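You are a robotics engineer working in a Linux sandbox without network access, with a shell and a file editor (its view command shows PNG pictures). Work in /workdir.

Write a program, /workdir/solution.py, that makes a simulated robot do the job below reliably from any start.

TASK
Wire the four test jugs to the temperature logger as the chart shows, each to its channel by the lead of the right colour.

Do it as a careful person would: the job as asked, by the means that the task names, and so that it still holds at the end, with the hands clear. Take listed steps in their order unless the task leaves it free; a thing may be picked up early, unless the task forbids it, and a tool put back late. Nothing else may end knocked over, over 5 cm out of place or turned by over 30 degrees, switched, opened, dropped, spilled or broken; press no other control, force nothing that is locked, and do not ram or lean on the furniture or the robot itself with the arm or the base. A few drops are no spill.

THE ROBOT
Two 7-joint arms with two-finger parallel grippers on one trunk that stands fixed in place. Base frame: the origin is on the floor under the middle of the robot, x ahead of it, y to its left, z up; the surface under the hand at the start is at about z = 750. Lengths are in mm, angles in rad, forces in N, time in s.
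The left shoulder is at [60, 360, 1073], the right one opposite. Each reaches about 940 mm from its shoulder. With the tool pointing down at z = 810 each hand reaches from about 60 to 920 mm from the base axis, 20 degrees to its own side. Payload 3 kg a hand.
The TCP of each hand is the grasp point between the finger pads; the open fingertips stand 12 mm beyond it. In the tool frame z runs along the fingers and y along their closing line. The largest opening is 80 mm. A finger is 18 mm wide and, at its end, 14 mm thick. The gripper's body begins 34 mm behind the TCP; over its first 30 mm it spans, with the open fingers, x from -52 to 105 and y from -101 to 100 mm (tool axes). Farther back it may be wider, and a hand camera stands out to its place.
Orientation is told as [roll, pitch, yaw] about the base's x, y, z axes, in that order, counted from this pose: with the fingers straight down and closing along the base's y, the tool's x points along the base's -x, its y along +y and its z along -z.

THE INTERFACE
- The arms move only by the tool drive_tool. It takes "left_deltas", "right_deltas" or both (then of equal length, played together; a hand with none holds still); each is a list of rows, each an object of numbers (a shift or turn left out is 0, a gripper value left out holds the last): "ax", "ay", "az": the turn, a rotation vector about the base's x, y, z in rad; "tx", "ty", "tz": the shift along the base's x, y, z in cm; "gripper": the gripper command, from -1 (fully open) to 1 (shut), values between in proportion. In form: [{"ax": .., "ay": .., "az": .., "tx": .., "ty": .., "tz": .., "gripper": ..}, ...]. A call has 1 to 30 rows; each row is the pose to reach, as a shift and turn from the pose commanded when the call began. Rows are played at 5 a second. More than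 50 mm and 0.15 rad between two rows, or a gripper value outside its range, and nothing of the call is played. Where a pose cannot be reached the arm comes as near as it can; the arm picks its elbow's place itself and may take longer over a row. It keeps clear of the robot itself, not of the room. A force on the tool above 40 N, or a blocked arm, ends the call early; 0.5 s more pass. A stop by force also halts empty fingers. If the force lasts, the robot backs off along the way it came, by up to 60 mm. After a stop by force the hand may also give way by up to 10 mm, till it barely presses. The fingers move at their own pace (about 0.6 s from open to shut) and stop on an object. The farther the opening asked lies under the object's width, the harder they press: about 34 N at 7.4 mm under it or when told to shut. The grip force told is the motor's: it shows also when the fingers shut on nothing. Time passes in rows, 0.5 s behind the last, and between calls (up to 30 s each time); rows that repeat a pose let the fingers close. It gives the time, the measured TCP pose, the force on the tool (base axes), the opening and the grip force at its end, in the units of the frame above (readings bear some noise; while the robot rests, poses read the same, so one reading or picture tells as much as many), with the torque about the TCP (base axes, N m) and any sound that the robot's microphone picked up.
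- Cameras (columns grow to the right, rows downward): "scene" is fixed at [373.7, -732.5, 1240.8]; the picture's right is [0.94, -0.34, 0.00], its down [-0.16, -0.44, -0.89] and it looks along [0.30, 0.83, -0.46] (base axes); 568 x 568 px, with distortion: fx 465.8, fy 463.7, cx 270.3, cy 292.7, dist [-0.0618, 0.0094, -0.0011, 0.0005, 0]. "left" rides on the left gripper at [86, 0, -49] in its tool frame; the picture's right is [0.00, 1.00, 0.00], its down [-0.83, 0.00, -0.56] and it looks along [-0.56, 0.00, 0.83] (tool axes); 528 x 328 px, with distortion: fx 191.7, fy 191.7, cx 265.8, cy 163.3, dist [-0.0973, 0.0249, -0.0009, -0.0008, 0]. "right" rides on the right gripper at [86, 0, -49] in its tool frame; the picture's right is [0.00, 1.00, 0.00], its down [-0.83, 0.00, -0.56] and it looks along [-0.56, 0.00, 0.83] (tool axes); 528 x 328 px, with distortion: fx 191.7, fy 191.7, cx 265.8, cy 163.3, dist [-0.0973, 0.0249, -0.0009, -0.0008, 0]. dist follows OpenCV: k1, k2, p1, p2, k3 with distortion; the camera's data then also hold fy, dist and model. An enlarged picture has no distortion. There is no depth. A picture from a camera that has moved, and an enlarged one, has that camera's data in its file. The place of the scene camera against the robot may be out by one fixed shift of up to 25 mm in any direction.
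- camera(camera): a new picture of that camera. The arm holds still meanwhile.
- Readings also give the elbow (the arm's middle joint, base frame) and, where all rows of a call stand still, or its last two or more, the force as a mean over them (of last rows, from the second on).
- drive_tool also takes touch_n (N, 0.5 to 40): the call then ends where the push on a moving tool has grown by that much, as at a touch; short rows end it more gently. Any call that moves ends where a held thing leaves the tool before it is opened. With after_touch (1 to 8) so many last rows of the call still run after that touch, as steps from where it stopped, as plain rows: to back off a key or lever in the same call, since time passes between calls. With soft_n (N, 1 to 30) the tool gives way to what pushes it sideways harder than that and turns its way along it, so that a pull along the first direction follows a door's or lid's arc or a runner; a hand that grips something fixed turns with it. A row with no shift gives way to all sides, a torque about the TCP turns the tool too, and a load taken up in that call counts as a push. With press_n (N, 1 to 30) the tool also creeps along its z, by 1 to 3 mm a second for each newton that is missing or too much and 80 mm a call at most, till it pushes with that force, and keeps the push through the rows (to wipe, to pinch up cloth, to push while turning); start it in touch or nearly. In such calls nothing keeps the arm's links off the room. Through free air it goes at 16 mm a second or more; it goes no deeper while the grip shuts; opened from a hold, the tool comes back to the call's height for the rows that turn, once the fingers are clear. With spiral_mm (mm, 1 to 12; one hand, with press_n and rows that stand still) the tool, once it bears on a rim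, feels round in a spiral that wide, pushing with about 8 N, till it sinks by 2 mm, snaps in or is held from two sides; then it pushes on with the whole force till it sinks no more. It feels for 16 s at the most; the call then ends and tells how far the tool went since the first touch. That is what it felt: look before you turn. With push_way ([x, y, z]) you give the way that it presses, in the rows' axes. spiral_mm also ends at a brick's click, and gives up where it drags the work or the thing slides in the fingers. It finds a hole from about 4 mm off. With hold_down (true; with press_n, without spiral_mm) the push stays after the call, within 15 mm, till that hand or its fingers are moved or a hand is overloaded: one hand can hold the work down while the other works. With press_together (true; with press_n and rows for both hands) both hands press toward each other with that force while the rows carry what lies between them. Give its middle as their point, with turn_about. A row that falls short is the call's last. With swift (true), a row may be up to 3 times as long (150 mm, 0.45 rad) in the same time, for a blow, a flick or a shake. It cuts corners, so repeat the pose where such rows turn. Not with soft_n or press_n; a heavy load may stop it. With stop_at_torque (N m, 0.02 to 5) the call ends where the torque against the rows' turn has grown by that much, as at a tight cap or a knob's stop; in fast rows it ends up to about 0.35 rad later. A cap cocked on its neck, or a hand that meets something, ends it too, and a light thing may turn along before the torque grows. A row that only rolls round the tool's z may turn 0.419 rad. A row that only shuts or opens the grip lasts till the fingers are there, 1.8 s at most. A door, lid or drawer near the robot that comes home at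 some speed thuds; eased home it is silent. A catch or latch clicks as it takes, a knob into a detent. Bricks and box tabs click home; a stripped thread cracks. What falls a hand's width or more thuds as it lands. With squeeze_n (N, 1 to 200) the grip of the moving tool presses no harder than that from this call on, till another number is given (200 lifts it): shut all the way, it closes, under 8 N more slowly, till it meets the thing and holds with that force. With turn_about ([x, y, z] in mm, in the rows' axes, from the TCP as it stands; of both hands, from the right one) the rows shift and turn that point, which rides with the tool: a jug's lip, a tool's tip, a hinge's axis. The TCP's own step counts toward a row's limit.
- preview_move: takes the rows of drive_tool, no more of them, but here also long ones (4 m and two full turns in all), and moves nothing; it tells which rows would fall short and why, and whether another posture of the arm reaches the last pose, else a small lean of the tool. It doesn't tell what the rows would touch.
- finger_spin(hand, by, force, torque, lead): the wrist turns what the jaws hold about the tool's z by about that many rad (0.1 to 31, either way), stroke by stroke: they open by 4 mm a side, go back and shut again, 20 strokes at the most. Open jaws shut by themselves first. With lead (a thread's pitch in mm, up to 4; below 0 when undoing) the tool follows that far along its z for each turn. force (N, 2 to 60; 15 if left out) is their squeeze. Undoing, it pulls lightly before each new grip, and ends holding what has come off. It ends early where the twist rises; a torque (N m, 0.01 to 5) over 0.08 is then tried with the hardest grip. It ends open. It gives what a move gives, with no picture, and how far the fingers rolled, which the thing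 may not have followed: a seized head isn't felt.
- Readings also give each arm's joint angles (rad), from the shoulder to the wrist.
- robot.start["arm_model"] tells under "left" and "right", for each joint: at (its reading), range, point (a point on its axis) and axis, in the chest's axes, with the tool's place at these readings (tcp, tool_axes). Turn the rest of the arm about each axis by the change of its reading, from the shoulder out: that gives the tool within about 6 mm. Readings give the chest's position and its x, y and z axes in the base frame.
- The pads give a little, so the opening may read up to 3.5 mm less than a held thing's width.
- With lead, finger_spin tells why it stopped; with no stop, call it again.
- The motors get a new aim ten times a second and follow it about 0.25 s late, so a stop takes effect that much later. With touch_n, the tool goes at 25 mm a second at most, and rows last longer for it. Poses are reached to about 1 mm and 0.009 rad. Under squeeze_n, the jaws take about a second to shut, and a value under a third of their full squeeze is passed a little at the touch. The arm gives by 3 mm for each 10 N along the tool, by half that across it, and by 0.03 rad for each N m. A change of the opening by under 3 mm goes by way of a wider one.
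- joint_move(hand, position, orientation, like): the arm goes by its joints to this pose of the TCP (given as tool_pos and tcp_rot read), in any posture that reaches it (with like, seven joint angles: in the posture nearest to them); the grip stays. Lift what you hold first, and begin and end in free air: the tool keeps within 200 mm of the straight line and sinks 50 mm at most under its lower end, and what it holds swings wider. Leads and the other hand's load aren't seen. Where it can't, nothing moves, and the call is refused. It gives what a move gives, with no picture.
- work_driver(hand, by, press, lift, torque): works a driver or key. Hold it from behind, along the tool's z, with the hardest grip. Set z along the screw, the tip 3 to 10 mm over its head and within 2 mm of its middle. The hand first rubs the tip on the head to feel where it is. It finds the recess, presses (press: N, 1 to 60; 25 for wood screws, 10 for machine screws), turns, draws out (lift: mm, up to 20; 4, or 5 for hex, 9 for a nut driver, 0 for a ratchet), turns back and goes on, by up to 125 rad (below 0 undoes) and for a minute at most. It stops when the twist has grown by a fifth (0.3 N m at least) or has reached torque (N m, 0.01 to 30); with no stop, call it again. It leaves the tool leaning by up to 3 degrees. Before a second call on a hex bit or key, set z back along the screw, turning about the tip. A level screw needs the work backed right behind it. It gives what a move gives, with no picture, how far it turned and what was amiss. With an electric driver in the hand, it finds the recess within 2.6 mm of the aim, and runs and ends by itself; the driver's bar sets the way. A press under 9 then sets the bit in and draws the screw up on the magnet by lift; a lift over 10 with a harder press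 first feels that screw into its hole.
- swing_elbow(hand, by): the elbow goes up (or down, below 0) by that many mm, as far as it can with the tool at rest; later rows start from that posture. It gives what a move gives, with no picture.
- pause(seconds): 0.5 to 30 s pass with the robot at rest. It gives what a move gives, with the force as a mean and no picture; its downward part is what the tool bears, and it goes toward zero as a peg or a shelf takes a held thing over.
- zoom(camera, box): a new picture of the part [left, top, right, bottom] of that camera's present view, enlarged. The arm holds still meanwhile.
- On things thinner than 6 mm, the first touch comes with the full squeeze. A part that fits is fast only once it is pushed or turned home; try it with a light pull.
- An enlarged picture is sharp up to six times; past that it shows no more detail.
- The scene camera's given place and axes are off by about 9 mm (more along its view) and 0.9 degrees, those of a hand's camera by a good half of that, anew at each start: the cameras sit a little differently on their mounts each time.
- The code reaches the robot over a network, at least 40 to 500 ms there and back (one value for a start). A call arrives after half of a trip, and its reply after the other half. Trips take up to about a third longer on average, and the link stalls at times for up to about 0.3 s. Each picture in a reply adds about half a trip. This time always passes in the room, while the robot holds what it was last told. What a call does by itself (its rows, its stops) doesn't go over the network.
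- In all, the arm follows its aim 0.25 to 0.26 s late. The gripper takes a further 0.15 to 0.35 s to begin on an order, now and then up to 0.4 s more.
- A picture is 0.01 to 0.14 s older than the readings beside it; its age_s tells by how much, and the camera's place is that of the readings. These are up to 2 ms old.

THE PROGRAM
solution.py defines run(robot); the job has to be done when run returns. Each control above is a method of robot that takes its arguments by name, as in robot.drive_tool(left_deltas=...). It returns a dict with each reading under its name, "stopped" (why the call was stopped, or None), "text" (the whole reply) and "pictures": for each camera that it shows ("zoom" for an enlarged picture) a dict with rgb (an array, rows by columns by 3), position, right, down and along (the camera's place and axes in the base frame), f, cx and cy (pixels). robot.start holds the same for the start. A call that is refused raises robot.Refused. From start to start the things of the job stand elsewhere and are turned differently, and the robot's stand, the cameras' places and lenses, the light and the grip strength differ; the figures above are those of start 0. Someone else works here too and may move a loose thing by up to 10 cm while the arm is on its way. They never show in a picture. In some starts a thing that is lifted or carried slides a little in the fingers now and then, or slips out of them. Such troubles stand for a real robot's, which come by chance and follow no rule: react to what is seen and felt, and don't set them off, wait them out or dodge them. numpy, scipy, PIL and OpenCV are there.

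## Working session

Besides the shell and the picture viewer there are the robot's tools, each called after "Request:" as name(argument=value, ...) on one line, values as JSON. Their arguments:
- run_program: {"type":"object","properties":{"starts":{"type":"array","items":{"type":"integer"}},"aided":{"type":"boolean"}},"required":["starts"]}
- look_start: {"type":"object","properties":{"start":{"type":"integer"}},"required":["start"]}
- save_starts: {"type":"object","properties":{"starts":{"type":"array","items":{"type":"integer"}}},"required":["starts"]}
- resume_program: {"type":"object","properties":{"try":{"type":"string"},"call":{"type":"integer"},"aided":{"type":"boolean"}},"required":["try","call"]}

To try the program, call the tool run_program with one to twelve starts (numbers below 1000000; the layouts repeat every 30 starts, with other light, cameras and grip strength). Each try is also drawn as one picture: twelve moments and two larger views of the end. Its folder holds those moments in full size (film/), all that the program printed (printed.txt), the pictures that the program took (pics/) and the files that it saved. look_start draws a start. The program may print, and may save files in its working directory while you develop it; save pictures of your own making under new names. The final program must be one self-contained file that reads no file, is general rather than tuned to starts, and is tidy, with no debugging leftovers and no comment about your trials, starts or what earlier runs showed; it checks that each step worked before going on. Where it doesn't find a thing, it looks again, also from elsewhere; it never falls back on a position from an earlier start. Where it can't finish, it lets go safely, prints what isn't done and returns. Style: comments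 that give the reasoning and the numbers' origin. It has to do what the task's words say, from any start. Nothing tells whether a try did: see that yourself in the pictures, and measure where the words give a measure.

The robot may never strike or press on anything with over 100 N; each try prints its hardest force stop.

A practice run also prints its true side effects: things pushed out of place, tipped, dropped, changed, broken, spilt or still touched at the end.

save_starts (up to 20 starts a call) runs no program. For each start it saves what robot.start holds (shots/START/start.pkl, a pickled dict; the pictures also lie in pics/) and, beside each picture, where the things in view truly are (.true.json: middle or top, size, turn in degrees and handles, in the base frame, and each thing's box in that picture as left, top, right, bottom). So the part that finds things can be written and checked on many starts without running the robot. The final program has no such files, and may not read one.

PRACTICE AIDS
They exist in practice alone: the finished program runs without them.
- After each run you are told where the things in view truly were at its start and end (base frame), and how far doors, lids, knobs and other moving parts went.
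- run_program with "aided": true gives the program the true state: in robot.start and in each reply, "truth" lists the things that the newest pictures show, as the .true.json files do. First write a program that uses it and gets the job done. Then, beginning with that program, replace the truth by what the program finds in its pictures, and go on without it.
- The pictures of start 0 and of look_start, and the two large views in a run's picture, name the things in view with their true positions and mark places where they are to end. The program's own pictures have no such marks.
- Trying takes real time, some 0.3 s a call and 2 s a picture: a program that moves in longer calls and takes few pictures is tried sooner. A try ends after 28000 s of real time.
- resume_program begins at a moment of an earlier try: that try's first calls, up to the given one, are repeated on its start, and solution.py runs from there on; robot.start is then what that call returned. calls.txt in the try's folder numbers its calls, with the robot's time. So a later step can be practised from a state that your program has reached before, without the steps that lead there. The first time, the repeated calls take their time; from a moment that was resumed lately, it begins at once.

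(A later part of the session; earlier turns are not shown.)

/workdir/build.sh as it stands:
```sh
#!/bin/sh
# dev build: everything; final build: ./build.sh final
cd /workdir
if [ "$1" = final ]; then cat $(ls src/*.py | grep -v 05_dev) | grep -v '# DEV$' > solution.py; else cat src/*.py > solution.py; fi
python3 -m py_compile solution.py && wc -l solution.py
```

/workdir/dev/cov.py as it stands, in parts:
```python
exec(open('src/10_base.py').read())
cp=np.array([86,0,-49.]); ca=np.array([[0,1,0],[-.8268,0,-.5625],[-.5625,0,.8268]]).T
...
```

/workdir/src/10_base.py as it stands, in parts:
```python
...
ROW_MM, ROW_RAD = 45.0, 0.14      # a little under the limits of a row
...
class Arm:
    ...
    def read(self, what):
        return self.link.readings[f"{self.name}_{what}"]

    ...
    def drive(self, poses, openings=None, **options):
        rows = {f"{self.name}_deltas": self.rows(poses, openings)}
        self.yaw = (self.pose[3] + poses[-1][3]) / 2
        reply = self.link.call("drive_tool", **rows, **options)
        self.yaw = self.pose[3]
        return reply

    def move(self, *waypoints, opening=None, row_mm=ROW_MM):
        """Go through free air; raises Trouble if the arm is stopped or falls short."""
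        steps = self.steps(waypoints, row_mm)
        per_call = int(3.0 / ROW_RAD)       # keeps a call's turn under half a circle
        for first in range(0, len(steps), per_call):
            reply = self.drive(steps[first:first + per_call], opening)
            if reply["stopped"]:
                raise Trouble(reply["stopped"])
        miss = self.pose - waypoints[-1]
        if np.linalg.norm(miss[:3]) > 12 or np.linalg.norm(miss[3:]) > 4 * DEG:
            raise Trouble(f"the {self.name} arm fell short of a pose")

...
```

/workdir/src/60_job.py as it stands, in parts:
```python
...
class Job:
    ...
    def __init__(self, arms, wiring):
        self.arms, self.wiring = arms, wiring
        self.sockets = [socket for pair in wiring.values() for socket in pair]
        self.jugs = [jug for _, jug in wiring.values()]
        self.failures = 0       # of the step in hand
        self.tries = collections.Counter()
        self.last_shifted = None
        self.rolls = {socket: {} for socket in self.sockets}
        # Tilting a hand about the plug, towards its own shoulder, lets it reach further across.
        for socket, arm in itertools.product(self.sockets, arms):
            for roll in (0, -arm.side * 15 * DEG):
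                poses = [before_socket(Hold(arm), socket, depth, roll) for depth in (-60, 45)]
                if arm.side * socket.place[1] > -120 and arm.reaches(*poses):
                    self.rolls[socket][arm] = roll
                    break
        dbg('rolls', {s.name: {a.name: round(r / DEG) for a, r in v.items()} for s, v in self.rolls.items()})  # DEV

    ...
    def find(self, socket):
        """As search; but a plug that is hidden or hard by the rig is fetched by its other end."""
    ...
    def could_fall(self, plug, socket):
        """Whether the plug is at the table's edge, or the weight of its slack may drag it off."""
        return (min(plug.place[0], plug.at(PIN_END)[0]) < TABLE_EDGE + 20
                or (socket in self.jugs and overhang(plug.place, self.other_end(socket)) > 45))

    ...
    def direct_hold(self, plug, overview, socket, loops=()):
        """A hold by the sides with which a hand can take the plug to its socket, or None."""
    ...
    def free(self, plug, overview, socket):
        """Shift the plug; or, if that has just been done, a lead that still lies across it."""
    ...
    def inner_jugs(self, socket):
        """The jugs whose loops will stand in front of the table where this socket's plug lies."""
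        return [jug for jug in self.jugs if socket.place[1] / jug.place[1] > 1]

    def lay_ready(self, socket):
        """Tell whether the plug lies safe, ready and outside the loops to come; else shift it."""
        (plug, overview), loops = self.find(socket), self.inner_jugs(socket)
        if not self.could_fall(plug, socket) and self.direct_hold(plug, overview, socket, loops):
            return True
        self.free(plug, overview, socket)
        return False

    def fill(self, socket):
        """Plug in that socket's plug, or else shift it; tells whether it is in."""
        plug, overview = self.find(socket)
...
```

View /workdir/v/c.png

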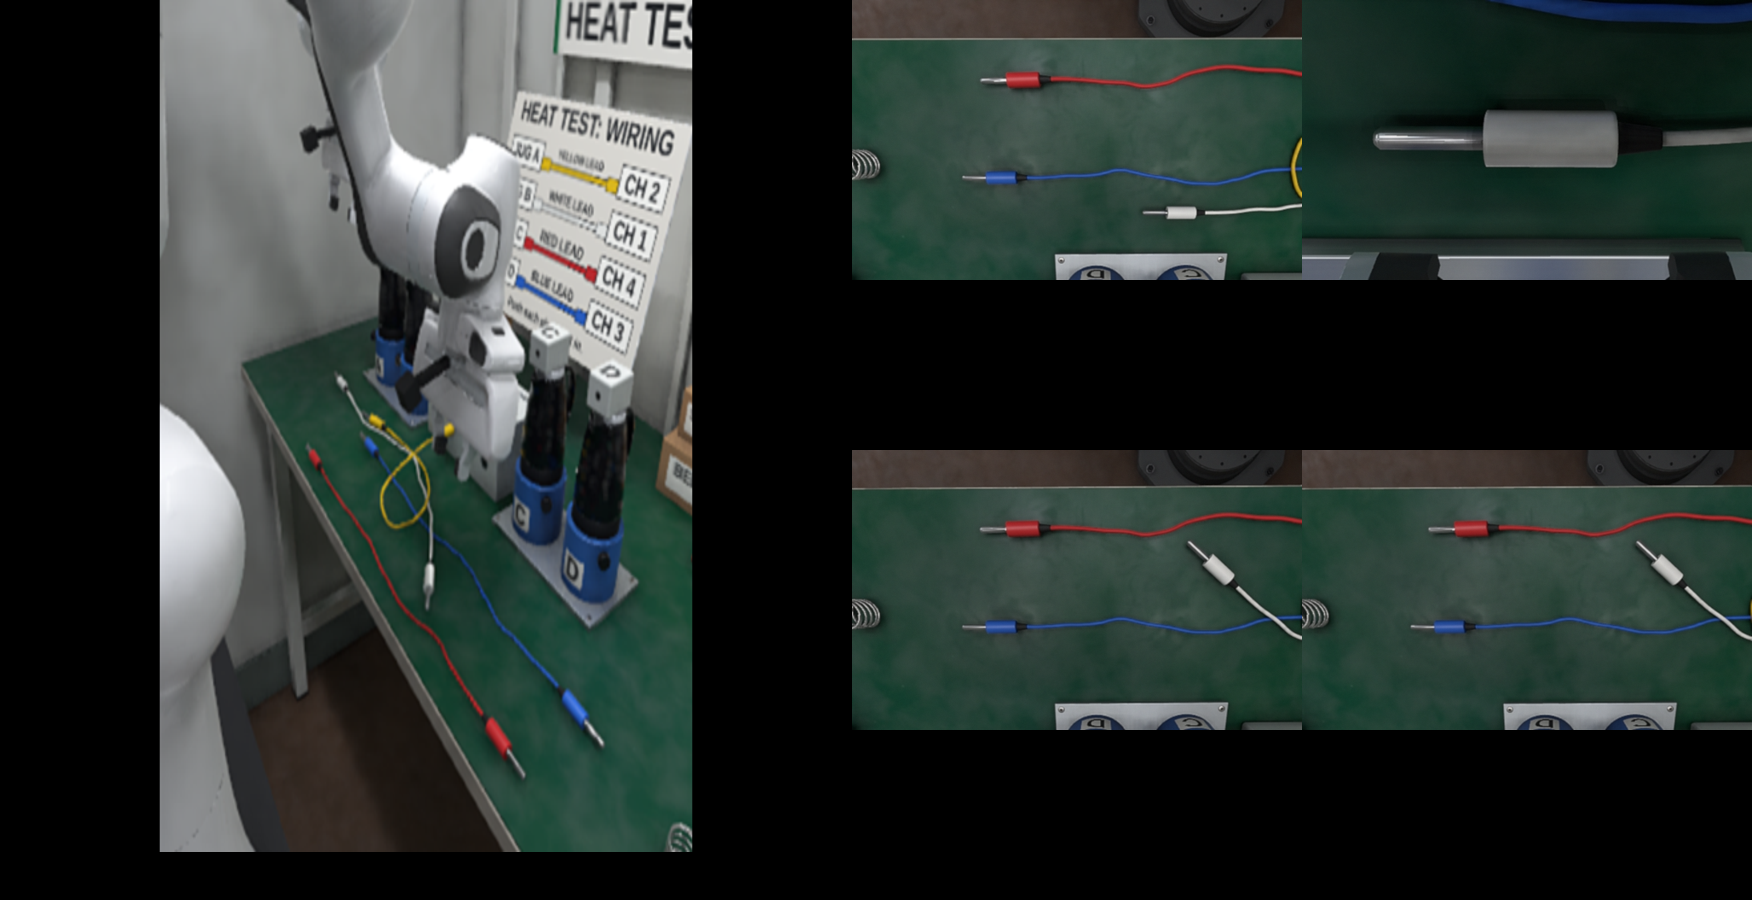

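```bash
cd /workdir && cat src/05_dev.py; cat dev/lg.py dev/sum.py; ./build.sh
```

```text
import pickle, sys, time
import numpy as np
np.set_printoptions(suppress=True, linewidth=200, precision=2)
DEVS = dict(n=0, truth=None, views=[], t=0)
def dbg(*a):
    with open('log.txt', 'a') as f: print(f"[{DEVS['n']} {DEVS['t']:.0f}s]", *a, file=f)
def dbg_call(link, control, arguments, reply):
    if control != 'preview_move': DEVS['n'] += 1
    DEVS['t'] = link.readings['t']
    if reply.get('pictures'): DEVS['truth'] = reply.get('truth')
    with open('trace.txt', 'a') as f:
        if control in ('drive_tool', 'joint_move', 'swing_elbow'):
            h = arguments.get('hand') or ('left' if 'left_deltas' in arguments else 'right')
            print(DEVS['n'], reply['t'], h[0], np.round(link.from_base(reply[h + '_tool_pos']), 1), np.round(np.degrees(reply[h + '_tcp_rot'][::-1])), 'F', reply[h + '_wrist_force'], 'w', reply[h + '_gripper_width'], np.round(reply[h + '_joint angles'], 1), 'el', round(link.from_base(reply[h + '_elbow'])[1]), {k: v for k, v in arguments.items() if 'deltas' not in k} or '', [l[:150] for l in reply['text'].split('\n') if not l.startswith(('left', 'right', 'chest', 't:', 'stops so'))] or '', file=f)
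def dbg_view(arm, view):
    import cv2
    fr = sys._getframe(2); tag = fr.f_code.co_name
    link = arm.link
    truth = [dict(name=t['name'].split()[0], c=link.from_base(t['centre']), yaw=t['yaw'], tilt=t.get('tilt')) for t in DEVS['truth'] or [] if 'plug' in t['name']]
    for t in truth:
        ends = [link.from_base(c) for l in DEVS['truth'] if l['name'] == t['name'] + ' lead' for c in l['corners']]
        if ends: t['tail'] = min(ends, key=lambda e: np.linalg.norm(e - t['c']))
    DEVS['plugs'] = truth
    d = dict(n=DEVS['n'], tag=tag, hand=arm.name, png=cv2.imencode('.png', view.rgb)[1], place=view.place, axes=view.axes, f=view.f, centre=view.centre, pose=arm.pose, origin=link.origin, yaw=link.yaw, truth=truth, width=arm.read('gripper_width'),
             loc={k: v for k, v in fr.f_locals.items() if isinstance(v, (str, int, float)) or (isinstance(v, np.ndarray) and v.size < 40)})
    with open('views.pkl', 'ab') as f: pickle.dump(d, f)
def DEV_truth(p):
    T = [t for t in DEVS.get('plugs') or [] if t['name'] == p.colour and 'tail' in t]
    if not T: return None
    t = min(T, key=lambda t: np.linalg.norm(t['c'] - p.place)); d = unit(t['c'] - t['tail'])
    return Plug('', np.r_[t['c'] - 9 * d, np.arctan2(d[1], d[0]), np.arcsin(d[2])])
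import builtins
def print(*a, **k):
    builtins.print(*a, **k) if 'file' in k else dbg('PRINT', *a)
import sys,re
# lg.py run n0 n1 [pattern] : log lines in a range;  lg.py run n0 n1 T : trace
r,a,b=sys.argv[1],int(sys.argv[2]),int(sys.argv[3]); pat=sys.argv[4] if len(sys.argv)>4 else ''
out=[]
if pat=='T':
    for l in open(f'/workdir/runs/{r}/trace.txt'):
        if a<=int(l.split()[0])<=b: out.append(re.sub(r' +',' ',l.strip()).replace('[ ','[').replace('stopped in row','row').replace('the force on the tool','force')[:230])
else:
    for l in open(f'/workdir/runs/{r}/log.txt'):
        m=re.match(r'\[(\d+) \d+s\] (.*)',l)
        if m and a<=int(m[1])<=b and re.search(pat,l) and 'PRINT' not in l: out.append(m[1]+' '+re.sub(r' +',' ',m[2]).replace('[ ','[').replace(' m0.00','')[:190])
print('\n'.join(out[:40]))
import sys,re,glob
# one line per start: steps taken
for d in sorted(glob.glob(f'/workdir/runs/{sys.argv[1]}'+('' if '_' in sys.argv[1] else '_*')),key=lambda d:int(d.split('start')[1])):
    o=[]
    for l in open(d+'/log.txt'):
        m=re.match(r'\[(\d+) (\d+)s\] (\S+) ?(.*)',l)
        if not m: continue
        n,t,k,r=m.groups()
        if k=='find': w=r.split(); o.append(f' {w[1]}{w[2][0]}'+('' if w[3]=='None' else w[3])+('?' if '[] true' in r else ''))
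        elif k=='width': w=float(r); o.append('e' if 29<w<37 else 'n' if 3<w<8 else 's' if 10<w<17 else f'(w{w})')
        elif k=='SPIRAL': o.append('@')
        elif k=='push' and r.startswith('40'): o.append('+' if r.endswith('True') else '-')
        elif k=='TROUBLE': o.append(f'[!{n} {" ".join(r.split()[2:])[:38]}]')
        elif k=='preview': o.append('p')
        elif k=='neighbour': o.append('N')
        elif k=='tug': o.append('T')
        elif k=='inspect':
            x=re.search(r'\[(?:np.float64\()?([-\d.]+).*?\] (\S+)',r); 
            if abs(float(x[1]))>2.5 or float(x[2])<.5: o.append(f' I{r.split()[1]}({x[1]},{x[2]})')
    T=open(d+'/trace.txt').read()
    el=max([int(m) for m in re.findall(r' l \[.* el (-?\d+)',T)][3:])
    hard=[l.split()[0] for l in T.split('\n') if 'its limit' in l or 'leant' in l or 'blocked' in l]
    print(d.split('start')[1]+':',re.sub(r'p{3,}',lambda m:f'p{len(m[0])}',''.join(o))[:620],'| el',el,'HARD '+' '.join(hard) if hard else '')
1511 solution.py
```

Request:
run_program(starts=[603,628], aided=true)

```text
start 603: the program ran to its end; ended at 848 s after 554 calls; force stops 0; side effects: none; picture: runs/024_start603/film.png
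truly, at the start (base frame, mm): yellow lead middle [575.0, -144.0, 753.0]; yellow plug middle [580.0, 133.0, 757.0], turned 180.0 degrees; yellow plug middle [568.0, -420.0, 757.0], turned 178.0 degrees; white lead middle [559.0, 22.0, 753.0]; white plug middle [555.0, 299.0, 757.0], turned -173.0 degrees; white plug middle [563.0, -255.0, 757.0], turned 179.0 degrees; red lead middle [410.0, -101.0, 753.0]; red plug middle [404.0, 176.0, 757.0], turned -178.0 degrees; red plug middle [413.0, -377.0, 757.0], turned -180.0 degrees; blue lead middle [521.0, 0.0, 753.0]; blue plug middle [514.0, 277.0, 757.0], turned -178.0 degrees; blue plug middle [525.0, -277.0, 757.0], turned -180.0 degrees
truly, at the end (base frame, mm): yellow lead middle [530.0, 139.0, 841.0]; yellow plug middle [637.0, 250.0, 967.0], turned 91.0 degrees; yellow plug middle [637.0, -25.0, 793.0], turned -91.0 degrees; white lead middle [535.0, 57.0, 829.0]; white plug middle [637.0, 135.0, 967.0], turned -90.0 degrees; white plug middle [637.0, 25.0, 793.0], turned 89.0 degrees; red lead middle [515.0, -211.0, 829.0]; red plug middle [637.0, -125.0, 793.0], turned -104.0 degrees; red plug middle [637.0, -235.0, 967.0], turned -93.0 degrees; blue lead middle [520.0, -225.0, 842.0]; blue plug middle [637.0, -75.0, 793.0], turned 97.0 degrees; blue plug middle [637.0, -350.0, 967.0], turned -94.0 degrees; large steel spring middle [505.0, -620.0, 766.0], turned -90.0 degrees; white pump bellows middle [495.0, -700.0, 770.0], turned -90.0 degrees; marker pen middle [875.0, -490.0, 759.0], turned -70.0 degrees

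start 628: the program ran to its end; ended at 995 s after 535 calls; force stops 0; side effects: none; picture: runs/024_start628/film.png
truly, at the start (base frame, mm): yellow lead middle [560.0, 25.0, 753.0]; yellow plug middle [558.0, 302.0, 757.0], turned -179.0 degrees; yellow plug middle [560.0, -252.0, 757.0], turned 179.0 degrees; white lead middle [649.0, -33.0, 753.0]; white plug middle [649.0, 244.0, 757.0], turned -174.0 degrees; white plug middle [649.0, -310.0, 757.0], turned 178.0 degrees; red lead middle [533.0, -80.0, 753.0]; red plug middle [539.0, 197.0, 757.0], turned 179.0 degrees; red plug middle [526.0, -357.0, 757.0], turned 178.0 degrees; blue lead middle [622.0, 78.0, 753.0]; blue plug middle [642.0, 354.0, 757.0], turned 177.0 degrees; blue plug middle [601.0, -198.0, 757.0], turned 175.0 degrees; large steel spring middle [605.0, -570.0, 766.0], turned -90.0 degrees
truly, at the end (base frame, mm): yellow lead middle [615.0, 157.0, 864.0]; yellow plug middle [737.0, 300.0, 967.0], turned 90.0 degrees; yellow plug middle [737.0, 25.0, 793.0], turned -90.0 degrees; white lead middle [628.0, 76.0, 848.0]; white plug middle [737.0, 185.0, 967.0], turned 86.0 degrees; white plug middle [737.0, 75.0, 793.0], turned -99.0 degrees; red lead middle [597.0, -144.0, 853.0]; red plug middle [737.0, -75.0, 793.0], turned 91.0 degrees; red plug middle [737.0, -185.0, 967.0], turned -91.0 degrees; blue lead middle [635.0, -137.0, 850.0]; blue plug middle [737.0, -25.0, 793.0], turned 90.0 degrees; blue plug middle [737.0, -300.0, 967.0], turned -91.0 degrees; large steel spring middle [605.0, -570.0, 766.0], turned -90.0 degrees; white pump bellows middle [595.0, -650.0, 770.0], turned -90.0 degrees; marker pen middle [975.0, -440.0, 759.0], turned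 -70.0 degrees
```

```bash
cd /workdir && python3 dev/sum.py 024; cp dev/final_v1.py solution.py; python3 dev/lg.py 024_start628 250 480 'find|place|TROUBLE|neigh'
```

```text
603:  Crs Cr Drn Dr 2rn 2rs@+ 1rp15e 1rs+ 3ln 3ls+ 4ls+ Bls Bl Ale Als Al Ble BlNs Bl Al Bls+ Cr Dr Cr Dr Crs+ Drs+ Ale Als+ | el 422 
628:  Ble Bl Dre Dr 1re 1rs+ 3le 3ls+ 2rn 2rs@+ 4le 4ls+ Ble Bl Als Al Bl Al Bls+ Crs Cr Drs Drs Drs Dr Cr Dr Crs+ Als+ Drs+ | el 367 
265 find jug B left None [<white [-170.5 177.1 7.3] 108 0.3 m0.71>] true [< [-170.8 179.8 8. ] 106 1.6>]
265 place [-137. 344. 7.5] 93 room 51 pull 159 bend 0 ends [18. 5. 0.]
284 find jug B left None [<white [-132.2 320.9 7.7] 77 -0.0 m0.90>] true [< [-131.6 321.8 8. ] 76 1.6>]
285 find jug A left None [<yellow [-200.1 272.3 8. ] 95 2.1 m0.66>] true [< [-200.5 274.5 8. ] 95 1.6>]
285 place [-193. 408. 7.5] 91 room 43 pull 135 bend 0 sides [95. 8. 0.]
303 find jug A left None [<yellow [-188.7 409.2 8.4] 90 0.6 m0.69>] true [< [-188.4 410.5 8. ] 90 1.6>]
304 find jug B left None [<white [-131.7 320.4 7.8] 77 -0.3 m0.91>] true [< [-131.3 321.7 8. ] 77 1.6>]
305 find jug A left None [<yellow [-188.7 409.2 8.4] 90 0.7 m0.68>] true [< [-188.4 410.5 8. ] 90 1.6>]
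306 find jug B left None [<white [-131.7 320.4 7.8] 77 -0.2 m0.90>] true [< [-131.3 321.7 8. ] 77 1.6>]
327 find jug C right None [<red [-219.2 -325.1 8.1] -62 -0.3 m0.84>] true [< [-218.1 -324.6 8. ] -62 1.6>]
327 place [-201. -368. 7.5] -63 room 33 pull 47 bend 0 sides [-62. 8. 0.]
347 find jug C right None [<red [-201.5 -371. 7.8] -63 -2.2 m0.90>] true [< [-200.1 -370.6 7.2] -62 0.0>]
348 find jug D right None [<blue [-161.3 -260.2 7.9] -68 1.1 m0.82>] true [< [-160.2 -260.2 8. ] -68 1.6>]
348 place [-137. -408. 7.5] -74 room 17 pull 148 bend 0 sides [-68. 8. 0.]
367 find jug D right None [<blue [-143.3 -384. 7.6] -85 -1.4 m0.84>] true [< [-142.6 -382.6 8. ] -85 1.6>]
367 place [-137. -416. 7.5] -84 room 14 pull 32 bend 0 sides [-85. 8. 0.]
386 find jug D right None [<blue [-139.8 -390.9 7.7] -86 -0.2 m0.85>] true [< [-139.4 -389.5 7.2] -87 0.0>]
386 place [-137. -416. 7.5] -86 room 15 pull 25 bend 0 sides [-86. 8. -0.]
404 find jug D right None [<blue [-138.3 -395.1 7.6] -85 -0.4 m0.84>] true [< [-137.6 -393.5 8. ] -85 1.6>]
405 find jug C right None [<red [-201.5 -370.8 7.8] -60 -2.2 m0.89>] true [< [-200.4 -369.8 8. ] -60 1.6>]
406 find jug D right None [<blue [-138.3 -395.1 7.6] -85 -0.7 m0.84>] true [< [-137.6 -393.5 8. ] -85 1.6>]
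407 find jug C right None [<red [-201.5 -370.8 7.8] -60 -2.2 m0.89>] true [< [-200.4 -369.8 8. ] -60 1.6>]
427 find jug A left None [<yellow [-195.8 363.2 8.1] 82 -1.2 m0.69>] true [< [-195.6 364.5 8. ] 82 1.6>]
449 find jug D right None [<blue [-138.5 -395.2 7.6] -85 -0.3 m0.84>] true [< [-137.6 -393.5 8. ] -85 1.6>]
```

```bash
cd /workdir && python3 - <<'E'
import re
p='src/10_base.py'; s=open(p).read()
old='''        steps = self.steps(waypoints, row_mm)
        per_call = int(3.0 / ROW_RAD)       # keeps a call's turn under half a circle
        for first in range(0, len(steps), per_call):
            reply = self.drive(steps[first:first + per_call], opening)
            if reply["stopped"]:
'''
new='''        rest, per_call = waypoints, int(3.0 / ROW_RAD)      # a call turns by under half a circle
        while rest:
            steps = self.steps(rest, row_mm)        # from where the last call really ended
            reply, rest = self.drive(steps[:per_call], opening), steps[per_call:]
            if reply["stopped"]:
'''
assert old in s; open(p,'w').write(s.replace(old,new))
p='src/60_job.py'; s=open(p).read()
old='''        """Tell whether the plug lies safe, ready and outside the loops to come; else shift it."""
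        (plug, overview), loops = self.find(socket), self.inner_jugs(socket)
        if not self.could_fall(plug, socket) and self.direct_hold(plug, overview, socket, loops):
            return True
        self.free(plug, overview, socket)
'''
new='''        """Tell whether the plug lies safe, ready and outside the loops to come; else shift it."""
        (plug, overview), loops = self.find(socket), self.inner_jugs(socket)
        if sum(np.linalg.norm(plug.place - place) < 20 for place in self.shifted_from[socket]) > 2:
            loops = ()      # its lead keeps drawing it back, so this is as far out as it will stay
        if not self.could_fall(plug, socket) and self.direct_hold(plug, overview, socket, loops):
            return True
        self.shifted_from[socket].append(plug.place)
        self.free(plug, overview, socket)
'''
assert old in s; s=s.replace(old,new)
old='''        self.last_shifted = None
'''
new='''        self.last_shifted, self.shifted_from = None, collections.defaultdict(list)
'''
assert old in s; s=s.replace(old,new); open(p,'w').write(s)
E
grep -n "def place" -A3 src/40_plug.py; grep -n "class Plug" -A22 src/40_plug.py; ./build.sh final && awk 'length>100' solution.py | wc -l; ./build.sh
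```

```text
11:class Plug:
12-    """A plug as seen: state is [x, y, z, yaw, pitch]; match is 0 to 1, about 0.7 when clear."""
13-
14-    def __init__(self, colour, state, match=0.0, matchers=()):
15-        self.colour, self.state = colour, np.asarray(state, float)
16-        self.match, self.matchers = match, matchers
17-        self.place, self.yaw, self.pitch = self.state[:3], wrap(state[3]), state[4]
18-        self.axis = heading(self.yaw, self.pitch)
19-
20-    def at(self, distance):
21-        return self.place + distance * self.axis
22-    def __repr__(self): return f'<{self.colour} {self.place.round(1)} {self.yaw / DEG:.0f} {self.pitch / DEG:.1f} m{self.match:.2f}>'  # DEV
23-
24-
25-def plug_outline():
26-    """Parts, points and outward normals of a plug's outline.
27-
28-    Coordinates are along the axis, across the view, and towards a camera behind the point.
29-    """
30-    rows = []
31-    for part, first, last, count in ((BODY, (-15, BODY_RADIUS), (15, BODY_RADIUS), 8),
32-                                     (BODY, (-36, CABLE_RADIUS), (-32, CABLE_RADIUS), 2),
33-                                     (RELIEF, (-28, 2.9), (-20, 4.1), 4),
1448 solution.py
0
1514 solution.py
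```

Request:
run_program(starts=[612,613,614,615,616,617,658,652,654,633,637,639])

```text
start 612: the program ran to its end; ended at 728 s after 452 calls; force stops 0; side effects: none; picture: runs/025_start612/film.png
truly, at the start (base frame, mm): yellow lead middle [501.0, 121.0, 754.0]; yellow plug middle [509.0, 395.0, 757.0], turned -179.0 degrees; yellow plug middle [515.0, -154.0, 757.0], turned -174.0 degrees; white lead middle [624.0, 75.0, 753.0]; white plug middle [635.0, 352.0, 757.0], turned -176.0 degrees; white plug middle [614.0, -201.0, 757.0], turned 176.0 degrees; red lead middle [515.0, -17.0, 755.0]; red plug middle [489.0, 258.0, 757.0], turned 179.0 degrees; red plug middle [543.0, -292.0, 757.0], turned -177.0 degrees; blue lead middle [578.0, 153.0, 753.0]; blue plug middle [589.0, 430.0, 757.0], turned 178.0 degrees; blue plug middle [565.0, -124.0, 757.0], turned 177.0 degrees
truly, at the end (base frame, mm): yellow lead middle [578.0, 241.0, 852.0]; yellow plug middle [687.0, 400.0, 967.0], turned 93.0 degrees; yellow plug middle [687.0, 125.0, 793.0], turned 89.0 degrees; white lead middle [567.0, 242.0, 828.0]; white plug middle [687.0, 285.0, 967.0], turned 90.0 degrees; white plug middle [687.0, 175.0, 793.0], turned 91.0 degrees; red lead middle [570.0, 21.0, 854.0]; red plug middle [687.0, 25.0, 793.0], turned 90.0 degrees; red plug middle [687.0, -85.0, 967.0], turned -90.0 degrees; blue lead middle [575.0, -77.0, 837.0]; blue plug middle [687.0, 75.0, 793.0], turned 124.0 degrees; blue plug middle [687.0, -200.0, 967.0], turned -94.0 degrees; large steel spring middle [555.0, -470.0, 766.0], turned -90.0 degrees; white pump bellows middle [545.0, -550.0, 770.0], turned -90.0 degrees; marker pen middle [925.0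, -340.0, 759.0], turned -70.0 degrees

start 613: the program ran to its end; ended at 877 s after 509 calls; force stops 0; side effects: none; picture: runs/025_start613/film.png
truly, at the start (base frame, mm): yellow lead middle [524.0, -47.0, 754.0]; yellow plug middle [485.0, 227.0, 757.0], turned -172.0 degrees; yellow plug middle [559.0, -322.0, 757.0], turned -173.0 degrees; white lead middle [537.0, -51.0, 753.0]; white plug middle [582.0, 223.0, 757.0], turned 168.0 degrees; white plug middle [490.0, -324.0, 757.0], turned 169.0 degrees; red lead middle [425.0, 18.0, 753.0]; red plug middle [419.0, 295.0, 757.0], turned -178.0 degrees; red plug middle [430.0, -259.0, 757.0], turned -180.0 degrees; blue lead middle [575.0, 123.0, 753.0]; blue plug middle [559.0, 399.0, 757.0], turned -176.0 degrees; blue plug middle [589.0, -154.0, 757.0], turned -178.0 degrees; large steel spring middle [505.0, -520.0, 766.0], turned -90.0 degrees
truly, at the end (base frame, mm): yellow lead middle [521.0, 223.0, 842.0]; yellow plug middle [637.0, 350.0, 967.0], turned 90.0 degrees; yellow plug middle [637.0, 75.0, 793.0], turned 90.0 degrees; white lead middle [519.0, 180.0, 829.0]; white plug middle [637.0, 235.0, 967.0], turned 90.0 degrees; white plug middle [637.0, 125.0, 793.0], turned -92.0 degrees; red lead middle [517.0, -110.0, 828.0]; red plug middle [637.0, -25.0, 793.0], turned 89.0 degrees; red plug middle [637.0, -135.0, 967.0], turned -91.0 degrees; blue lead middle [522.0, -117.0, 841.0]; blue plug middle [637.0, 25.0, 793.0], turned -92.0 degrees; blue plug middle [637.0, -250.0, 967.0], turned -90.0 degrees; large steel spring middle [505.0, -520.0, 766.0], turned -90.0 degrees; white pump bellows middle [495.0, -600.0, 770.0], turned -90.0 degrees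; marker pen middle [875.0, -390.0, 759.0], turned -70.0 degrees

start 614: the program ran to its end; ended at 777 s after 516 calls; force stops 0; side effects: none; picture: runs/025_start614/film.png
truly, at the start (base frame, mm): yellow lead middle [603.0, -101.0, 753.0]; yellow plug middle [588.0, 167.0, 757.0], turned 167.0 degrees; yellow plug middle [653.0, -370.0, 757.0], turned -174.0 degrees; white lead middle [661.0, 42.0, 753.0]; white plug middle [660.0, 319.0, 757.0], turned -174.0 degrees; white plug middle [660.0, -235.0, 757.0], turned 178.0 degrees; red lead middle [510.0, -103.0, 753.0]; red plug middle [508.0, 174.0, 757.0], turned -179.0 degrees; red plug middle [511.0, -380.0, 757.0], turned 180.0 degrees; blue lead middle [584.0, 22.0, 754.0]; blue plug middle [602.0, 297.0, 757.0], turned -178.0 degrees; blue plug middle [600.0, -244.0, 757.0], turned -157.0 degrees
truly, at the end (base frame, mm): yellow lead middle [621.0, 165.0, 847.0]; yellow plug middle [737.0, 300.0, 967.0], turned 90.0 degrees; yellow plug middle [737.0, 25.0, 793.0], turned -92.0 degrees; white lead middle [617.0, 128.0, 831.0]; white plug middle [737.0, 185.0, 967.0], turned 89.0 degrees; white plug middle [737.0, 75.0, 793.0], turned 90.0 degrees; red lead middle [615.0, -161.0, 829.0]; red plug middle [737.0, -75.0, 793.0], turned 92.0 degrees; red plug middle [737.0, -185.0, 967.0], turned -92.0 degrees; blue lead middle [620.0, -173.0, 842.0]; blue plug middle [737.0, -25.0, 793.0], turned 96.0 degrees; blue plug middle [737.0, -300.0, 967.0], turned -91.0 degrees; large steel spring middle [605.0, -570.0, 766.0], turned -90.0 degrees; white pump bellows middle [595.0, -650.0, 770.0], turned -90.0 degrees; marker pen middle [975.0, -440.0, 759.0], turned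 -70.0 degrees

start 615: the program ran to its end; ended at 1315 s after 801 calls; force stops 0; side effects: none; picture: runs/025_start615/film.png
truly, at the start (base frame, mm): yellow lead middle [569.0, -9.0, 753.0]; yellow plug middle [569.0, 267.0, 757.0], turned -180.0 degrees; yellow plug middle [566.0, -286.0, 757.0], turned 179.0 degrees; white lead middle [660.0, 63.0, 754.0]; white plug middle [649.0, 339.0, 757.0], turned -179.0 degrees; white plug middle [717.0, -206.0, 766.0], turned -171.0 degrees; red lead middle [516.0, 34.0, 753.0]; red plug middle [529.0, 311.0, 757.0], turned 178.0 degrees; red plug middle [502.0, -243.0, 757.0], turned 176.0 degrees; blue lead middle [690.0, -43.0, 753.0]; blue plug middle [680.0, 226.0, 757.0], turned 18.0 degrees; blue plug middle [642.0, -310.0, 757.0], turned -1.0 degrees; large steel spring middle [605.0, -570.0, 766.0], turned -90.0 degrees
truly, at the end (base frame, mm): yellow lead middle [645.0, 128.0, 855.0]; yellow plug middle [737.0, 300.0, 967.0], turned 92.0 degrees; yellow plug middle [737.0, 25.0, 793.0], turned -91.0 degrees; white lead middle [637.0, 104.0, 830.0]; white plug middle [737.0, 185.0, 967.0], turned -94.0 degrees; white plug middle [737.0, 75.0, 793.0], turned -90.0 degrees; red lead middle [642.0, -117.0, 823.0]; red plug middle [737.0, -75.0, 793.0], turned -91.0 degrees; red plug middle [737.0, -185.0, 967.0], turned -94.0 degrees; blue lead middle [639.0, -125.0, 862.0]; blue plug middle [737.0, -25.0, 793.0], turned -96.0 degrees; blue plug middle [737.0, -300.0, 967.0], turned -91.0 degrees; large steel spring middle [605.0, -570.0, 766.0], turned -90.0 degrees; white pump bellows middle [595.0, -650.0, 770.0], turned -90.0 degrees; marker pen middle [975.0,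 -440.0, 759.0], turned -70.0 degrees

start 616: the program ran to its end; ended at 852 s after 468 calls; force stops 0; side effects: none; picture: runs/025_start616/film.png
truly, at the start (base frame, mm): yellow lead middle [529.0, -108.0, 753.0]; yellow plug middle [525.0, 169.0, 757.0], turned -179.0 degrees; yellow plug middle [531.0, -385.0, 757.0], turned 180.0 degrees; white lead middle [624.0, -86.0, 753.0]; white plug middle [612.0, 191.0, 757.0], turned -171.0 degrees; white plug middle [636.0, -362.0, 757.0], turned -180.0 degrees; red lead middle [477.0, -162.0, 753.0]; red plug middle [475.0, 115.0, 757.0], turned -179.0 degrees; red plug middle [477.0, -439.0, 757.0], turned 179.0 degrees; blue lead middle [574.0, 29.0, 753.0]; blue plug middle [562.0, 306.0, 757.0], turned -177.0 degrees; blue plug middle [583.0, -248.0, 757.0], turned -179.0 degrees; large steel spring middle [555.0, -620.0, 766.0], turned -90.0 degrees; white pump bellows middle [545.0, -700.0, 770.0], turned -90.0 degrees; black lid housing middle [711.0, -710.0, 779.0], turned -90.0 degrees
truly, at the end (base frame, mm): yellow lead middle [570.0, 124.0, 843.0]; yellow plug middle [687.0, 250.0, 967.0], turned 92.0 degrees; yellow plug middle [687.0, -25.0, 793.0], turned 105.0 degrees; white lead middle [578.0, 77.0, 828.0]; white plug middle [687.0, 135.0, 967.0], turned -91.0 degrees; white plug middle [687.0, 25.0, 793.0], turned 91.0 degrees; red lead middle [565.0, -210.0, 828.0]; red plug middle [687.0, -125.0, 793.0], turned 93.0 degrees; red plug middle [687.0, -235.0, 967.0], turned -92.0 degrees; blue lead middle [570.0, -219.0, 843.0]; blue plug middle [687.0, -75.0, 793.0], turned 93.0 degrees; blue plug middle [687.0, -350.0, 967.0], turned -90.0 degrees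; large steel spring middle [555.0, -620.0, 766.0], turned -90.0 degrees; white pump bellows middle [545.0, -700.0, 770.0], turned -90.0 degrees; marker pen middle [925.0, -490.0, 759.0], turned -70.0 degrees

start 617: the program ran to its end; ended at 810 s after 465 calls; force stops 0; side effects: none; picture: runs/025_start617/film.png
truly, at the start (base frame, mm): yellow lead middle [572.0, 13.0, 753.0]; yellow plug middle [574.0, 290.0, 757.0], turned 174.0 degrees; yellow plug middle [559.0, -263.0, 757.0], turned 178.0 degrees; white lead middle [653.0, 15.0, 753.0]; white plug middle [650.0, 292.0, 757.0], turned -7.0 degrees; white plug middle [656.0, -262.0, 757.0], turned 9.0 degrees; red lead middle [576.0, 102.0, 754.0]; red plug middle [593.0, 357.0, 757.0], turned 23.0 degrees; red plug middle [538.0, -163.0, 757.0], turned 176.0 degrees; blue lead middle [638.0, -138.0, 753.0]; blue plug middle [630.0, 139.0, 757.0], turned -178.0 degrees; blue plug middle [644.0, -415.0, 757.0], turned -179.0 degrees
truly, at the end (base frame, mm): yellow lead middle [623.0, 177.0, 838.0]; yellow plug middle [737.0, 300.0, 967.0], turned 92.0 degrees; yellow plug middle [737.0, 25.0, 793.0], turned -99.0 degrees; white lead middle [619.0, 152.0, 826.0]; white plug middle [737.0, 185.0, 967.0], turned 90.0 degrees; white plug middle [737.0, 75.0, 793.0], turned 91.0 degrees; red lead middle [622.0, -137.0, 830.0]; red plug middle [737.0, -75.0, 793.0], turned -89.0 degrees; red plug middle [737.0, -185.0, 967.0], turned -89.0 degrees; blue lead middle [630.0, -179.0, 831.0]; blue plug middle [737.0, -25.0, 793.0], turned -93.0 degrees; blue plug middle [737.0, -300.0, 967.0], turned -109.0 degrees; large steel spring middle [605.0, -570.0, 766.0], turned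 -90.0 degrees; white pump bellows middle [595.0, -650.0, 770.0], turned -90.0 degrees; marker pen middle [975.0, -440.0, 759.0], turned -70.0 degrees

start 658: the program ran to its end; ended at 703 s after 476 calls; force stops 0; side effects: none; picture: runs/025_start658/film.png
truly, at the start (base frame, mm): yellow lead middle [560.0, 25.0, 753.0]; yellow plug middle [558.0, 302.0, 757.0], turned -179.0 degrees; yellow plug middle [560.0, -252.0, 757.0], turned 179.0 degrees; white lead middle [649.0, -33.0, 753.0]; white plug middle [648.0, 244.0, 757.0], turned -174.0 degrees; white plug middle [649.0, -310.0, 757.0], turned 178.0 degrees; red lead middle [533.0, -80.0, 753.0]; red plug middle [539.0, 197.0, 757.0], turned 179.0 degrees; red plug middle [526.0, -357.0, 757.0], turned 178.0 degrees; blue lead middle [622.0, 78.0, 753.0]; blue plug middle [642.0, 355.0, 757.0], turned 177.0 degrees; blue plug middle [601.0, -198.0, 757.0], turned 175.0 degrees
truly, at the end (base frame, mm): yellow lead middle [633.0, 123.0, 872.0]; yellow plug middle [737.0, 300.0, 967.0], turned 91.0 degrees; yellow plug middle [737.0, 25.0, 793.0], turned 93.0 degrees; white lead middle [627.0, 78.0, 866.0]; white plug middle [737.0, 185.0, 967.0], turned 86.0 degrees; white plug middle [737.0, 75.0, 793.0], turned 96.0 degrees; red lead middle [627.0, -172.0, 822.0]; red plug middle [737.0, -75.0, 793.0], turned 91.0 degrees; red plug middle [737.0, -185.0, 967.0], turned -92.0 degrees; blue lead middle [633.0, -128.0, 866.0]; blue plug middle [737.0, -25.0, 793.0], turned -91.0 degrees; blue plug middle [737.0, -300.0, 967.0], turned -91.0 degrees; large steel spring middle [605.0, -570.0, 766.0], turned -90.0 degrees; white pump bellows middle [595.0, -650.0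, 770.0], turned -90.0 degrees; marker pen middle [975.0, -440.0, 759.0], turned -70.0 degrees

start 652: the program ran to its end; ended at 796 s after 440 calls; force stops 0; side effects: none; picture: runs/025_start652/film.png
truly, at the start (base frame, mm): yellow lead middle [520.0, 11.0, 753.0]; yellow plug middle [527.0, 287.0, 757.0], turned 179.0 degrees; yellow plug middle [512.0, -266.0, 757.0], turned 178.0 degrees; white lead middle [631.0, -61.0, 753.0]; white plug middle [630.0, 216.0, 757.0], turned -174.0 degrees; white plug middle [631.0, -338.0, 757.0], turned 178.0 degrees; red lead middle [470.0, 26.0, 753.0]; red plug middle [462.0, 303.0, 757.0], turned -178.0 degrees; red plug middle [477.0, -251.0, 757.0], turned -179.0 degrees; blue lead middle [584.0, 89.0, 753.0]; blue plug middle [588.0, 366.0, 757.0], turned 180.0 degrees; blue plug middle [578.0, -188.0, 757.0], turned 178.0 degrees
truly, at the end (base frame, mm): yellow lead middle [572.0, 174.0, 841.0]; yellow plug middle [687.0, 300.0, 967.0], turned 91.0 degrees; yellow plug middle [687.0, 25.0, 793.0], turned -96.0 degrees; white lead middle [605.0, 98.0, 827.0]; white plug middle [687.0, 185.0, 967.0], turned -90.0 degrees; white plug middle [687.0, 75.0, 793.0], turned -91.0 degrees; red lead middle [566.0, -161.0, 829.0]; red plug middle [687.0, -75.0, 793.0], turned 94.0 degrees; red plug middle [687.0, -185.0, 967.0], turned -91.0 degrees; blue lead middle [570.0, -175.0, 841.0]; blue plug middle [687.0, -25.0, 793.0], turned -94.0 degrees; blue plug middle [687.0, -300.0, 967.0], turned -93.0 degrees; large steel spring middle [555.0, -570.0, 766.0], turned -90.0 degrees; white pump bellows middle [545.0, -650.0, 770.0], turned -90.0 degrees; marker pen middle [925.0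, -440.0, 759.0], turned -70.0 degrees

start 654: the program ran to its end; ended at 615 s after 444 calls; force stops 0; side effects: none; picture: runs/025_start654/film.png
truly, at the start (base frame, mm): yellow lead middle [479.0, 196.0, 753.0]; yellow plug middle [473.0, 473.0, 757.0], turned -178.0 degrees; yellow plug middle [483.0, -80.0, 757.0], turned -180.0 degrees; white lead middle [574.0, 143.0, 753.0]; white plug middle [585.0, 420.0, 757.0], turned -176.0 degrees; white plug middle [563.0, -134.0, 757.0], turned 176.0 degrees; red lead middle [418.0, 107.0, 753.0]; red plug middle [422.0, 384.0, 757.0], turned 180.0 degrees; red plug middle [413.0, -170.0, 757.0], turned 178.0 degrees; blue lead middle [522.0, 135.0, 753.0]; blue plug middle [516.0, 412.0, 757.0], turned -178.0 degrees; blue plug middle [525.0, -142.0, 757.0], turned -180.0 degrees; box of springs middle [1000.0, -230.0, 850.0], turned -96.0 degrees; marker pen middle [875.0, -340.0, 759.0], turned -70.0 degrees
truly, at the end (base frame, mm): yellow lead middle [519.0, 274.0, 843.0]; yellow plug middle [637.0, 400.0, 967.0], turned 94.0 degrees; yellow plug middle [637.0, 125.0, 793.0], turned -95.0 degrees; white lead middle [531.0, 212.0, 828.0]; white plug middle [637.0, 285.0, 967.0], turned -94.0 degrees; white plug middle [637.0, 175.0, 793.0], turned -101.0 degrees; red lead middle [508.0, -58.0, 835.0]; red plug middle [637.0, 25.0, 793.0], turned 93.0 degrees; red plug middle [637.0, -85.0, 967.0], turned -92.0 degrees; blue lead middle [532.0, -64.0, 833.0]; blue plug middle [637.0, 75.0, 793.0], turned 94.0 degrees; blue plug middle [637.0, -200.0, 967.0], turned -90.0 degrees; large steel spring middle [505.0, -470.0, 766.0], turned -90.0 degrees; white pump bellows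 middle [495.0, -550.0, 770.0], turned -90.0 degrees; marker pen middle [875.0, -340.0, 759.0], turned -70.0 degrees

start 633: the program ran to its end; ended at 1257 s after 644 calls; force stops 0; side effects: none; picture: runs/025_start633/film.png
truly, at the start (base frame, mm): yellow lead middle [575.0, -143.0, 753.0]; yellow plug middle [580.0, 133.0, 757.0], turned 180.0 degrees; yellow plug middle [568.0, -420.0, 757.0], turned 178.0 degrees; white lead middle [559.0, 22.0, 753.0]; white plug middle [555.0, 299.0, 757.0], turned -173.0 degrees; white plug middle [563.0, -255.0, 757.0], turned 179.0 degrees; red lead middle [410.0, -101.0, 753.0]; red plug middle [404.0, 176.0, 757.0], turned -178.0 degrees; red plug middle [414.0, -377.0, 757.0], turned -180.0 degrees; blue lead middle [521.0, 0.0, 753.0]; blue plug middle [514.0, 277.0, 757.0], turned -178.0 degrees; blue plug middle [525.0, -276.0, 757.0], turned -180.0 degrees; large steel spring middle [505.0, -620.0, 766.0], turned -90.0 degrees
truly, at the end (base frame, mm): yellow lead middle [529.0, 122.0, 837.0]; yellow plug middle [637.0, 250.0, 967.0], turned 89.0 degrees; yellow plug middle [637.0, -25.0, 793.0], turned -92.0 degrees; white lead middle [541.0, 59.0, 830.0]; white plug middle [637.0, 135.0, 967.0], turned -89.0 degrees; white plug middle [637.0, 25.0, 793.0], turned 90.0 degrees; red lead middle [515.0, -211.0, 829.0]; red plug middle [637.0, -125.0, 793.0], turned 94.0 degrees; red plug middle [637.0, -235.0, 967.0], turned -91.0 degrees; blue lead middle [520.0, -225.0, 841.0]; blue plug middle [637.0, -75.0, 793.0], turned 93.0 degrees; blue plug middle [637.0, -350.0, 967.0], turned -99.0 degrees; large steel spring middle [505.0, -620.0, 766.0], turned -90.0 degrees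; white pump bellows middle [495.0, -700.0, 770.0], turned -90.0 degrees; marker pen middle [875.0, -490.0, 759.0], turned -70.0 degrees

start 637: the program ran to its end; ended at 814 s after 481 calls; force stops 0; side effects: none; picture: runs/025_start637/film.png
truly, at the start (base frame, mm): yellow lead middle [622.0, -99.0, 755.0]; yellow plug middle [491.0, 132.0, 757.0], turned -130.0 degrees; yellow plug middle [668.0, -370.0, 757.0], turned -173.0 degrees; white lead middle [644.0, -103.0, 753.0]; white plug middle [667.0, 173.0, 757.0], turned -10.0 degrees; white plug middle [621.0, -378.0, 757.0], turned 12.0 degrees; red lead middle [554.0, 99.0, 754.0]; red plug middle [588.0, 373.0, 757.0], turned 177.0 degrees; red plug middle [513.0, -173.0, 757.0], turned 171.0 degrees; blue lead middle [556.0, 1.0, 757.0]; blue plug middle [537.0, 275.0, 757.0], turned -170.0 degrees; blue plug middle [578.0, -271.0, 757.0], turned -161.0 degrees
truly, at the end (base frame, mm): yellow lead middle [622.0, 173.0, 840.0]; yellow plug middle [737.0, 300.0, 967.0], turned 93.0 degrees; yellow plug middle [737.0, 25.0, 793.0], turned 94.0 degrees; white lead middle [619.0, 137.0, 830.0]; white plug middle [737.0, 185.0, 967.0], turned 90.0 degrees; white plug middle [737.0, 75.0, 793.0], turned -115.0 degrees; red lead middle [618.0, -164.0, 827.0]; red plug middle [737.0, -75.0, 793.0], turned -92.0 degrees; red plug middle [737.0, -185.0, 967.0], turned 95.0 degrees; blue lead middle [626.0, -173.0, 835.0]; blue plug middle [737.0, -25.0, 793.0], turned 97.0 degrees; blue plug middle [737.0, -300.0, 967.0], turned -90.0 degrees; large steel spring middle [605.0, -570.0, 766.0], turned -90.0 degrees; white pump bellows middle [595.0, -650.0, 770.0],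 turned -90.0 degrees; marker pen middle [975.0, -440.0, 759.0], turned -70.0 degrees

start 639: the program ran to its end; ended at 733 s after 470 calls; force stops 1, the hardest at 40 N; side effects: none; picture: runs/025_start639/film.png
truly, at the start (base frame, mm): yellow lead middle [616.0, -161.0, 753.0]; yellow plug middle [565.0, 108.0, 757.0], turned -180.0 degrees; yellow plug middle [666.0, -430.0, 757.0], turned -170.0 degrees; white lead middle [671.0, 27.0, 753.0]; white plug middle [656.0, 304.0, 757.0], turned -171.0 degrees; white plug middle [685.0, -250.0, 757.0], turned -179.0 degrees; red lead middle [544.0, -129.0, 753.0]; red plug middle [510.0, 146.0, 757.0], turned -172.0 degrees; red plug middle [577.0, -404.0, 757.0], turned -174.0 degrees; blue lead middle [591.0, 1.0, 754.0]; blue plug middle [591.0, 273.0, 757.0], turned -173.0 degrees; blue plug middle [586.0, -264.0, 757.0], turned -161.0 degrees; large steel spring middle [605.0, -620.0, 766.0], turned -90.0 degrees
truly, at the end (base frame, mm): yellow lead middle [630.0, 129.0, 832.0]; yellow plug middle [737.0, 250.0, 967.0], turned 95.0 degrees; yellow plug middle [737.0, -25.0, 793.0], turned -101.0 degrees; white lead middle [611.0, 79.0, 832.0]; white plug middle [737.0, 135.0, 967.0], turned 90.0 degrees; white plug middle [737.0, 25.0, 793.0], turned 91.0 degrees; red lead middle [617.0, -211.0, 829.0]; red plug middle [737.0, -125.0, 793.0], turned 91.0 degrees; red plug middle [737.0, -235.0, 967.0], turned -91.0 degrees; blue lead middle [624.0, -226.0, 836.0]; blue plug middle [737.0, -75.0, 793.0], turned -92.0 degrees; blue plug middle [737.0, -350.0, 967.0], turned 124.0 degrees; large steel spring middle [605.0, -620.0, 766.0], turned -90.0 degrees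; white pump bellows middle [595.0, -700.0, 770.0], turned -90.0 degrees; marker pen middle [975.0, -490.0, 759.0], turned -70.0 degrees
```

```bash
cd /workdir && ./build.sh final; python3 dev/sum.py 025
```

```text
1448 solution.py
612:  Dre Dr 1re 1rs+ 3le 3ls+ 4le 4ls@+ 2re 2rs@+ Cr Dr Cr Dr Crs+ Ble Bln Bl Als Al Bl Al Bls+ Als+ Drs+ | el 352 
613:  Als Al Ble Bl Crs Cr 3le 3ls+ 1rpn 1rs+ 2re 2rs@+ 4le[!271 stopped in row 4 (left hand): the held] 4le 4ls@+ Ble Bl Al Bl Al Bls+ Cr Dre Dr Cr Dr Crs+ Drs+ Als+ | el 368 
614:  Ale Al Drn Dr 1re 1rs@+ 2re 2re 2rpe 2re 2rs+ 3ln 3lNn 3le 3ls+ 4ls+ Cr Drs Dr Cr Dr Crs+ Bl Als Al Bl Al Bls+ Als+ Drs+ | el 377 
615:  Als Al 1rT Ble 1re 1r Crn Cr 1r[!138 the plug is no longer where it was see] 1r[!146 the plug is no longer where it was see] 1rpe 1r[!172 the plug is no longer where it was see] 1r[!182 the plug is no longer where it was see] 3le 3ls+ 2rs+ 4le 4ls+ Cr Dre Dr Cr Dr 1rpe 1rN[!337 the plug is no longer where it was see] 1r[!344 the plug is no longer where it was see] 1r[!354 the plug is no longer where it was see] 1re 1r[!381 the plug is no longer where it was see] Cr[!390 the plug is no longer where it was see] Crs+ Bl Als Al Bl Al 1r[!441 the plug is no longer where it was see] 1re 1r[!467 the plug is no longer w | el 365 
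616:  Als Al Dre Dr 1re 1rs+ 3le 3ls+ 2rn 2rs+ 4le 4ls@+ Bls Bl Als Al Bl Al Bls+ Cr Drs Dr Cr Dr Cr[!347 the plug is no longer where it was see] Crs+ Als+ Drs+ | el 396 
617:  Cre Cr 1rp3e 1rs+ 3le 3ls+ 4le 4ls+ 2re 2rNe 2rs+ Cr Dr Cr Dr Crs+ Ble Bln Bl Als Al Bl Al Bls+ Als+ Drs+ | el 383 
633:  Crs Cr Drn Dr 2re 2rs+ 1rp3e 1rs@+ 3ln 3ls+ 4ls@+ Bl Ale Ale Aln Aln Ale Aln Aln Ale Aln Bls Bl Al Bls+ Cr Drs Dr Cr Dr Crs+ Drs+ Als+ | el 419 
637:  Ale Al Ble Bl Crn Cr 1re 1rs+ 2re 2rs+ 3ls+ 4le[!231 stopped in row 2 (left hand): the held] 4le 4le 4ls@+ Ble Bl Al Bl Al Bls+ Cr Drs Dr Cr Dr Crs+ Als+ Drs+ | el 376 
639:  Als Al Dr(w46.6)[!85 the fingers did not close on the plug] DrNn Drn Dr 1rpe 1rs@+ 2rs+ 3ln 3ls+ 4le 4ls+ Ble Bl Al Bl Al Bls+ Crn Cr Drs Dr Cr Dr Crs+ Als+ Drs+ | el 386 HARD 84
652:  Cre Cr Dre Dr 1re 1rs+ 3le 3ls+ 2rn 2rs+ 4ls+ Ble Bl Als Al Bl Al Bls+ Cr Drs Dr Cr Dr Crs+ Als+ Drs+ | el 373 
654:  Crs Cr 1re 1rs+ 3ls+ 2rs@-+ 4le 4ls+ Ble Bl Als Al Bl Al Bls+ Cr Drs Dr Cr Dr Crs+ Als+ Drs+ | el 367 
658:  Ble Bl Drs Dr 1re 1rs+ 3le 3ls+ 2re 2re 2rs+ 4le 4ls+ Cr Dr Cr Dr Crs+ Ble Bl Als Al Bl Al Bls+ Drs Drs+ Als+ | el 365 
```

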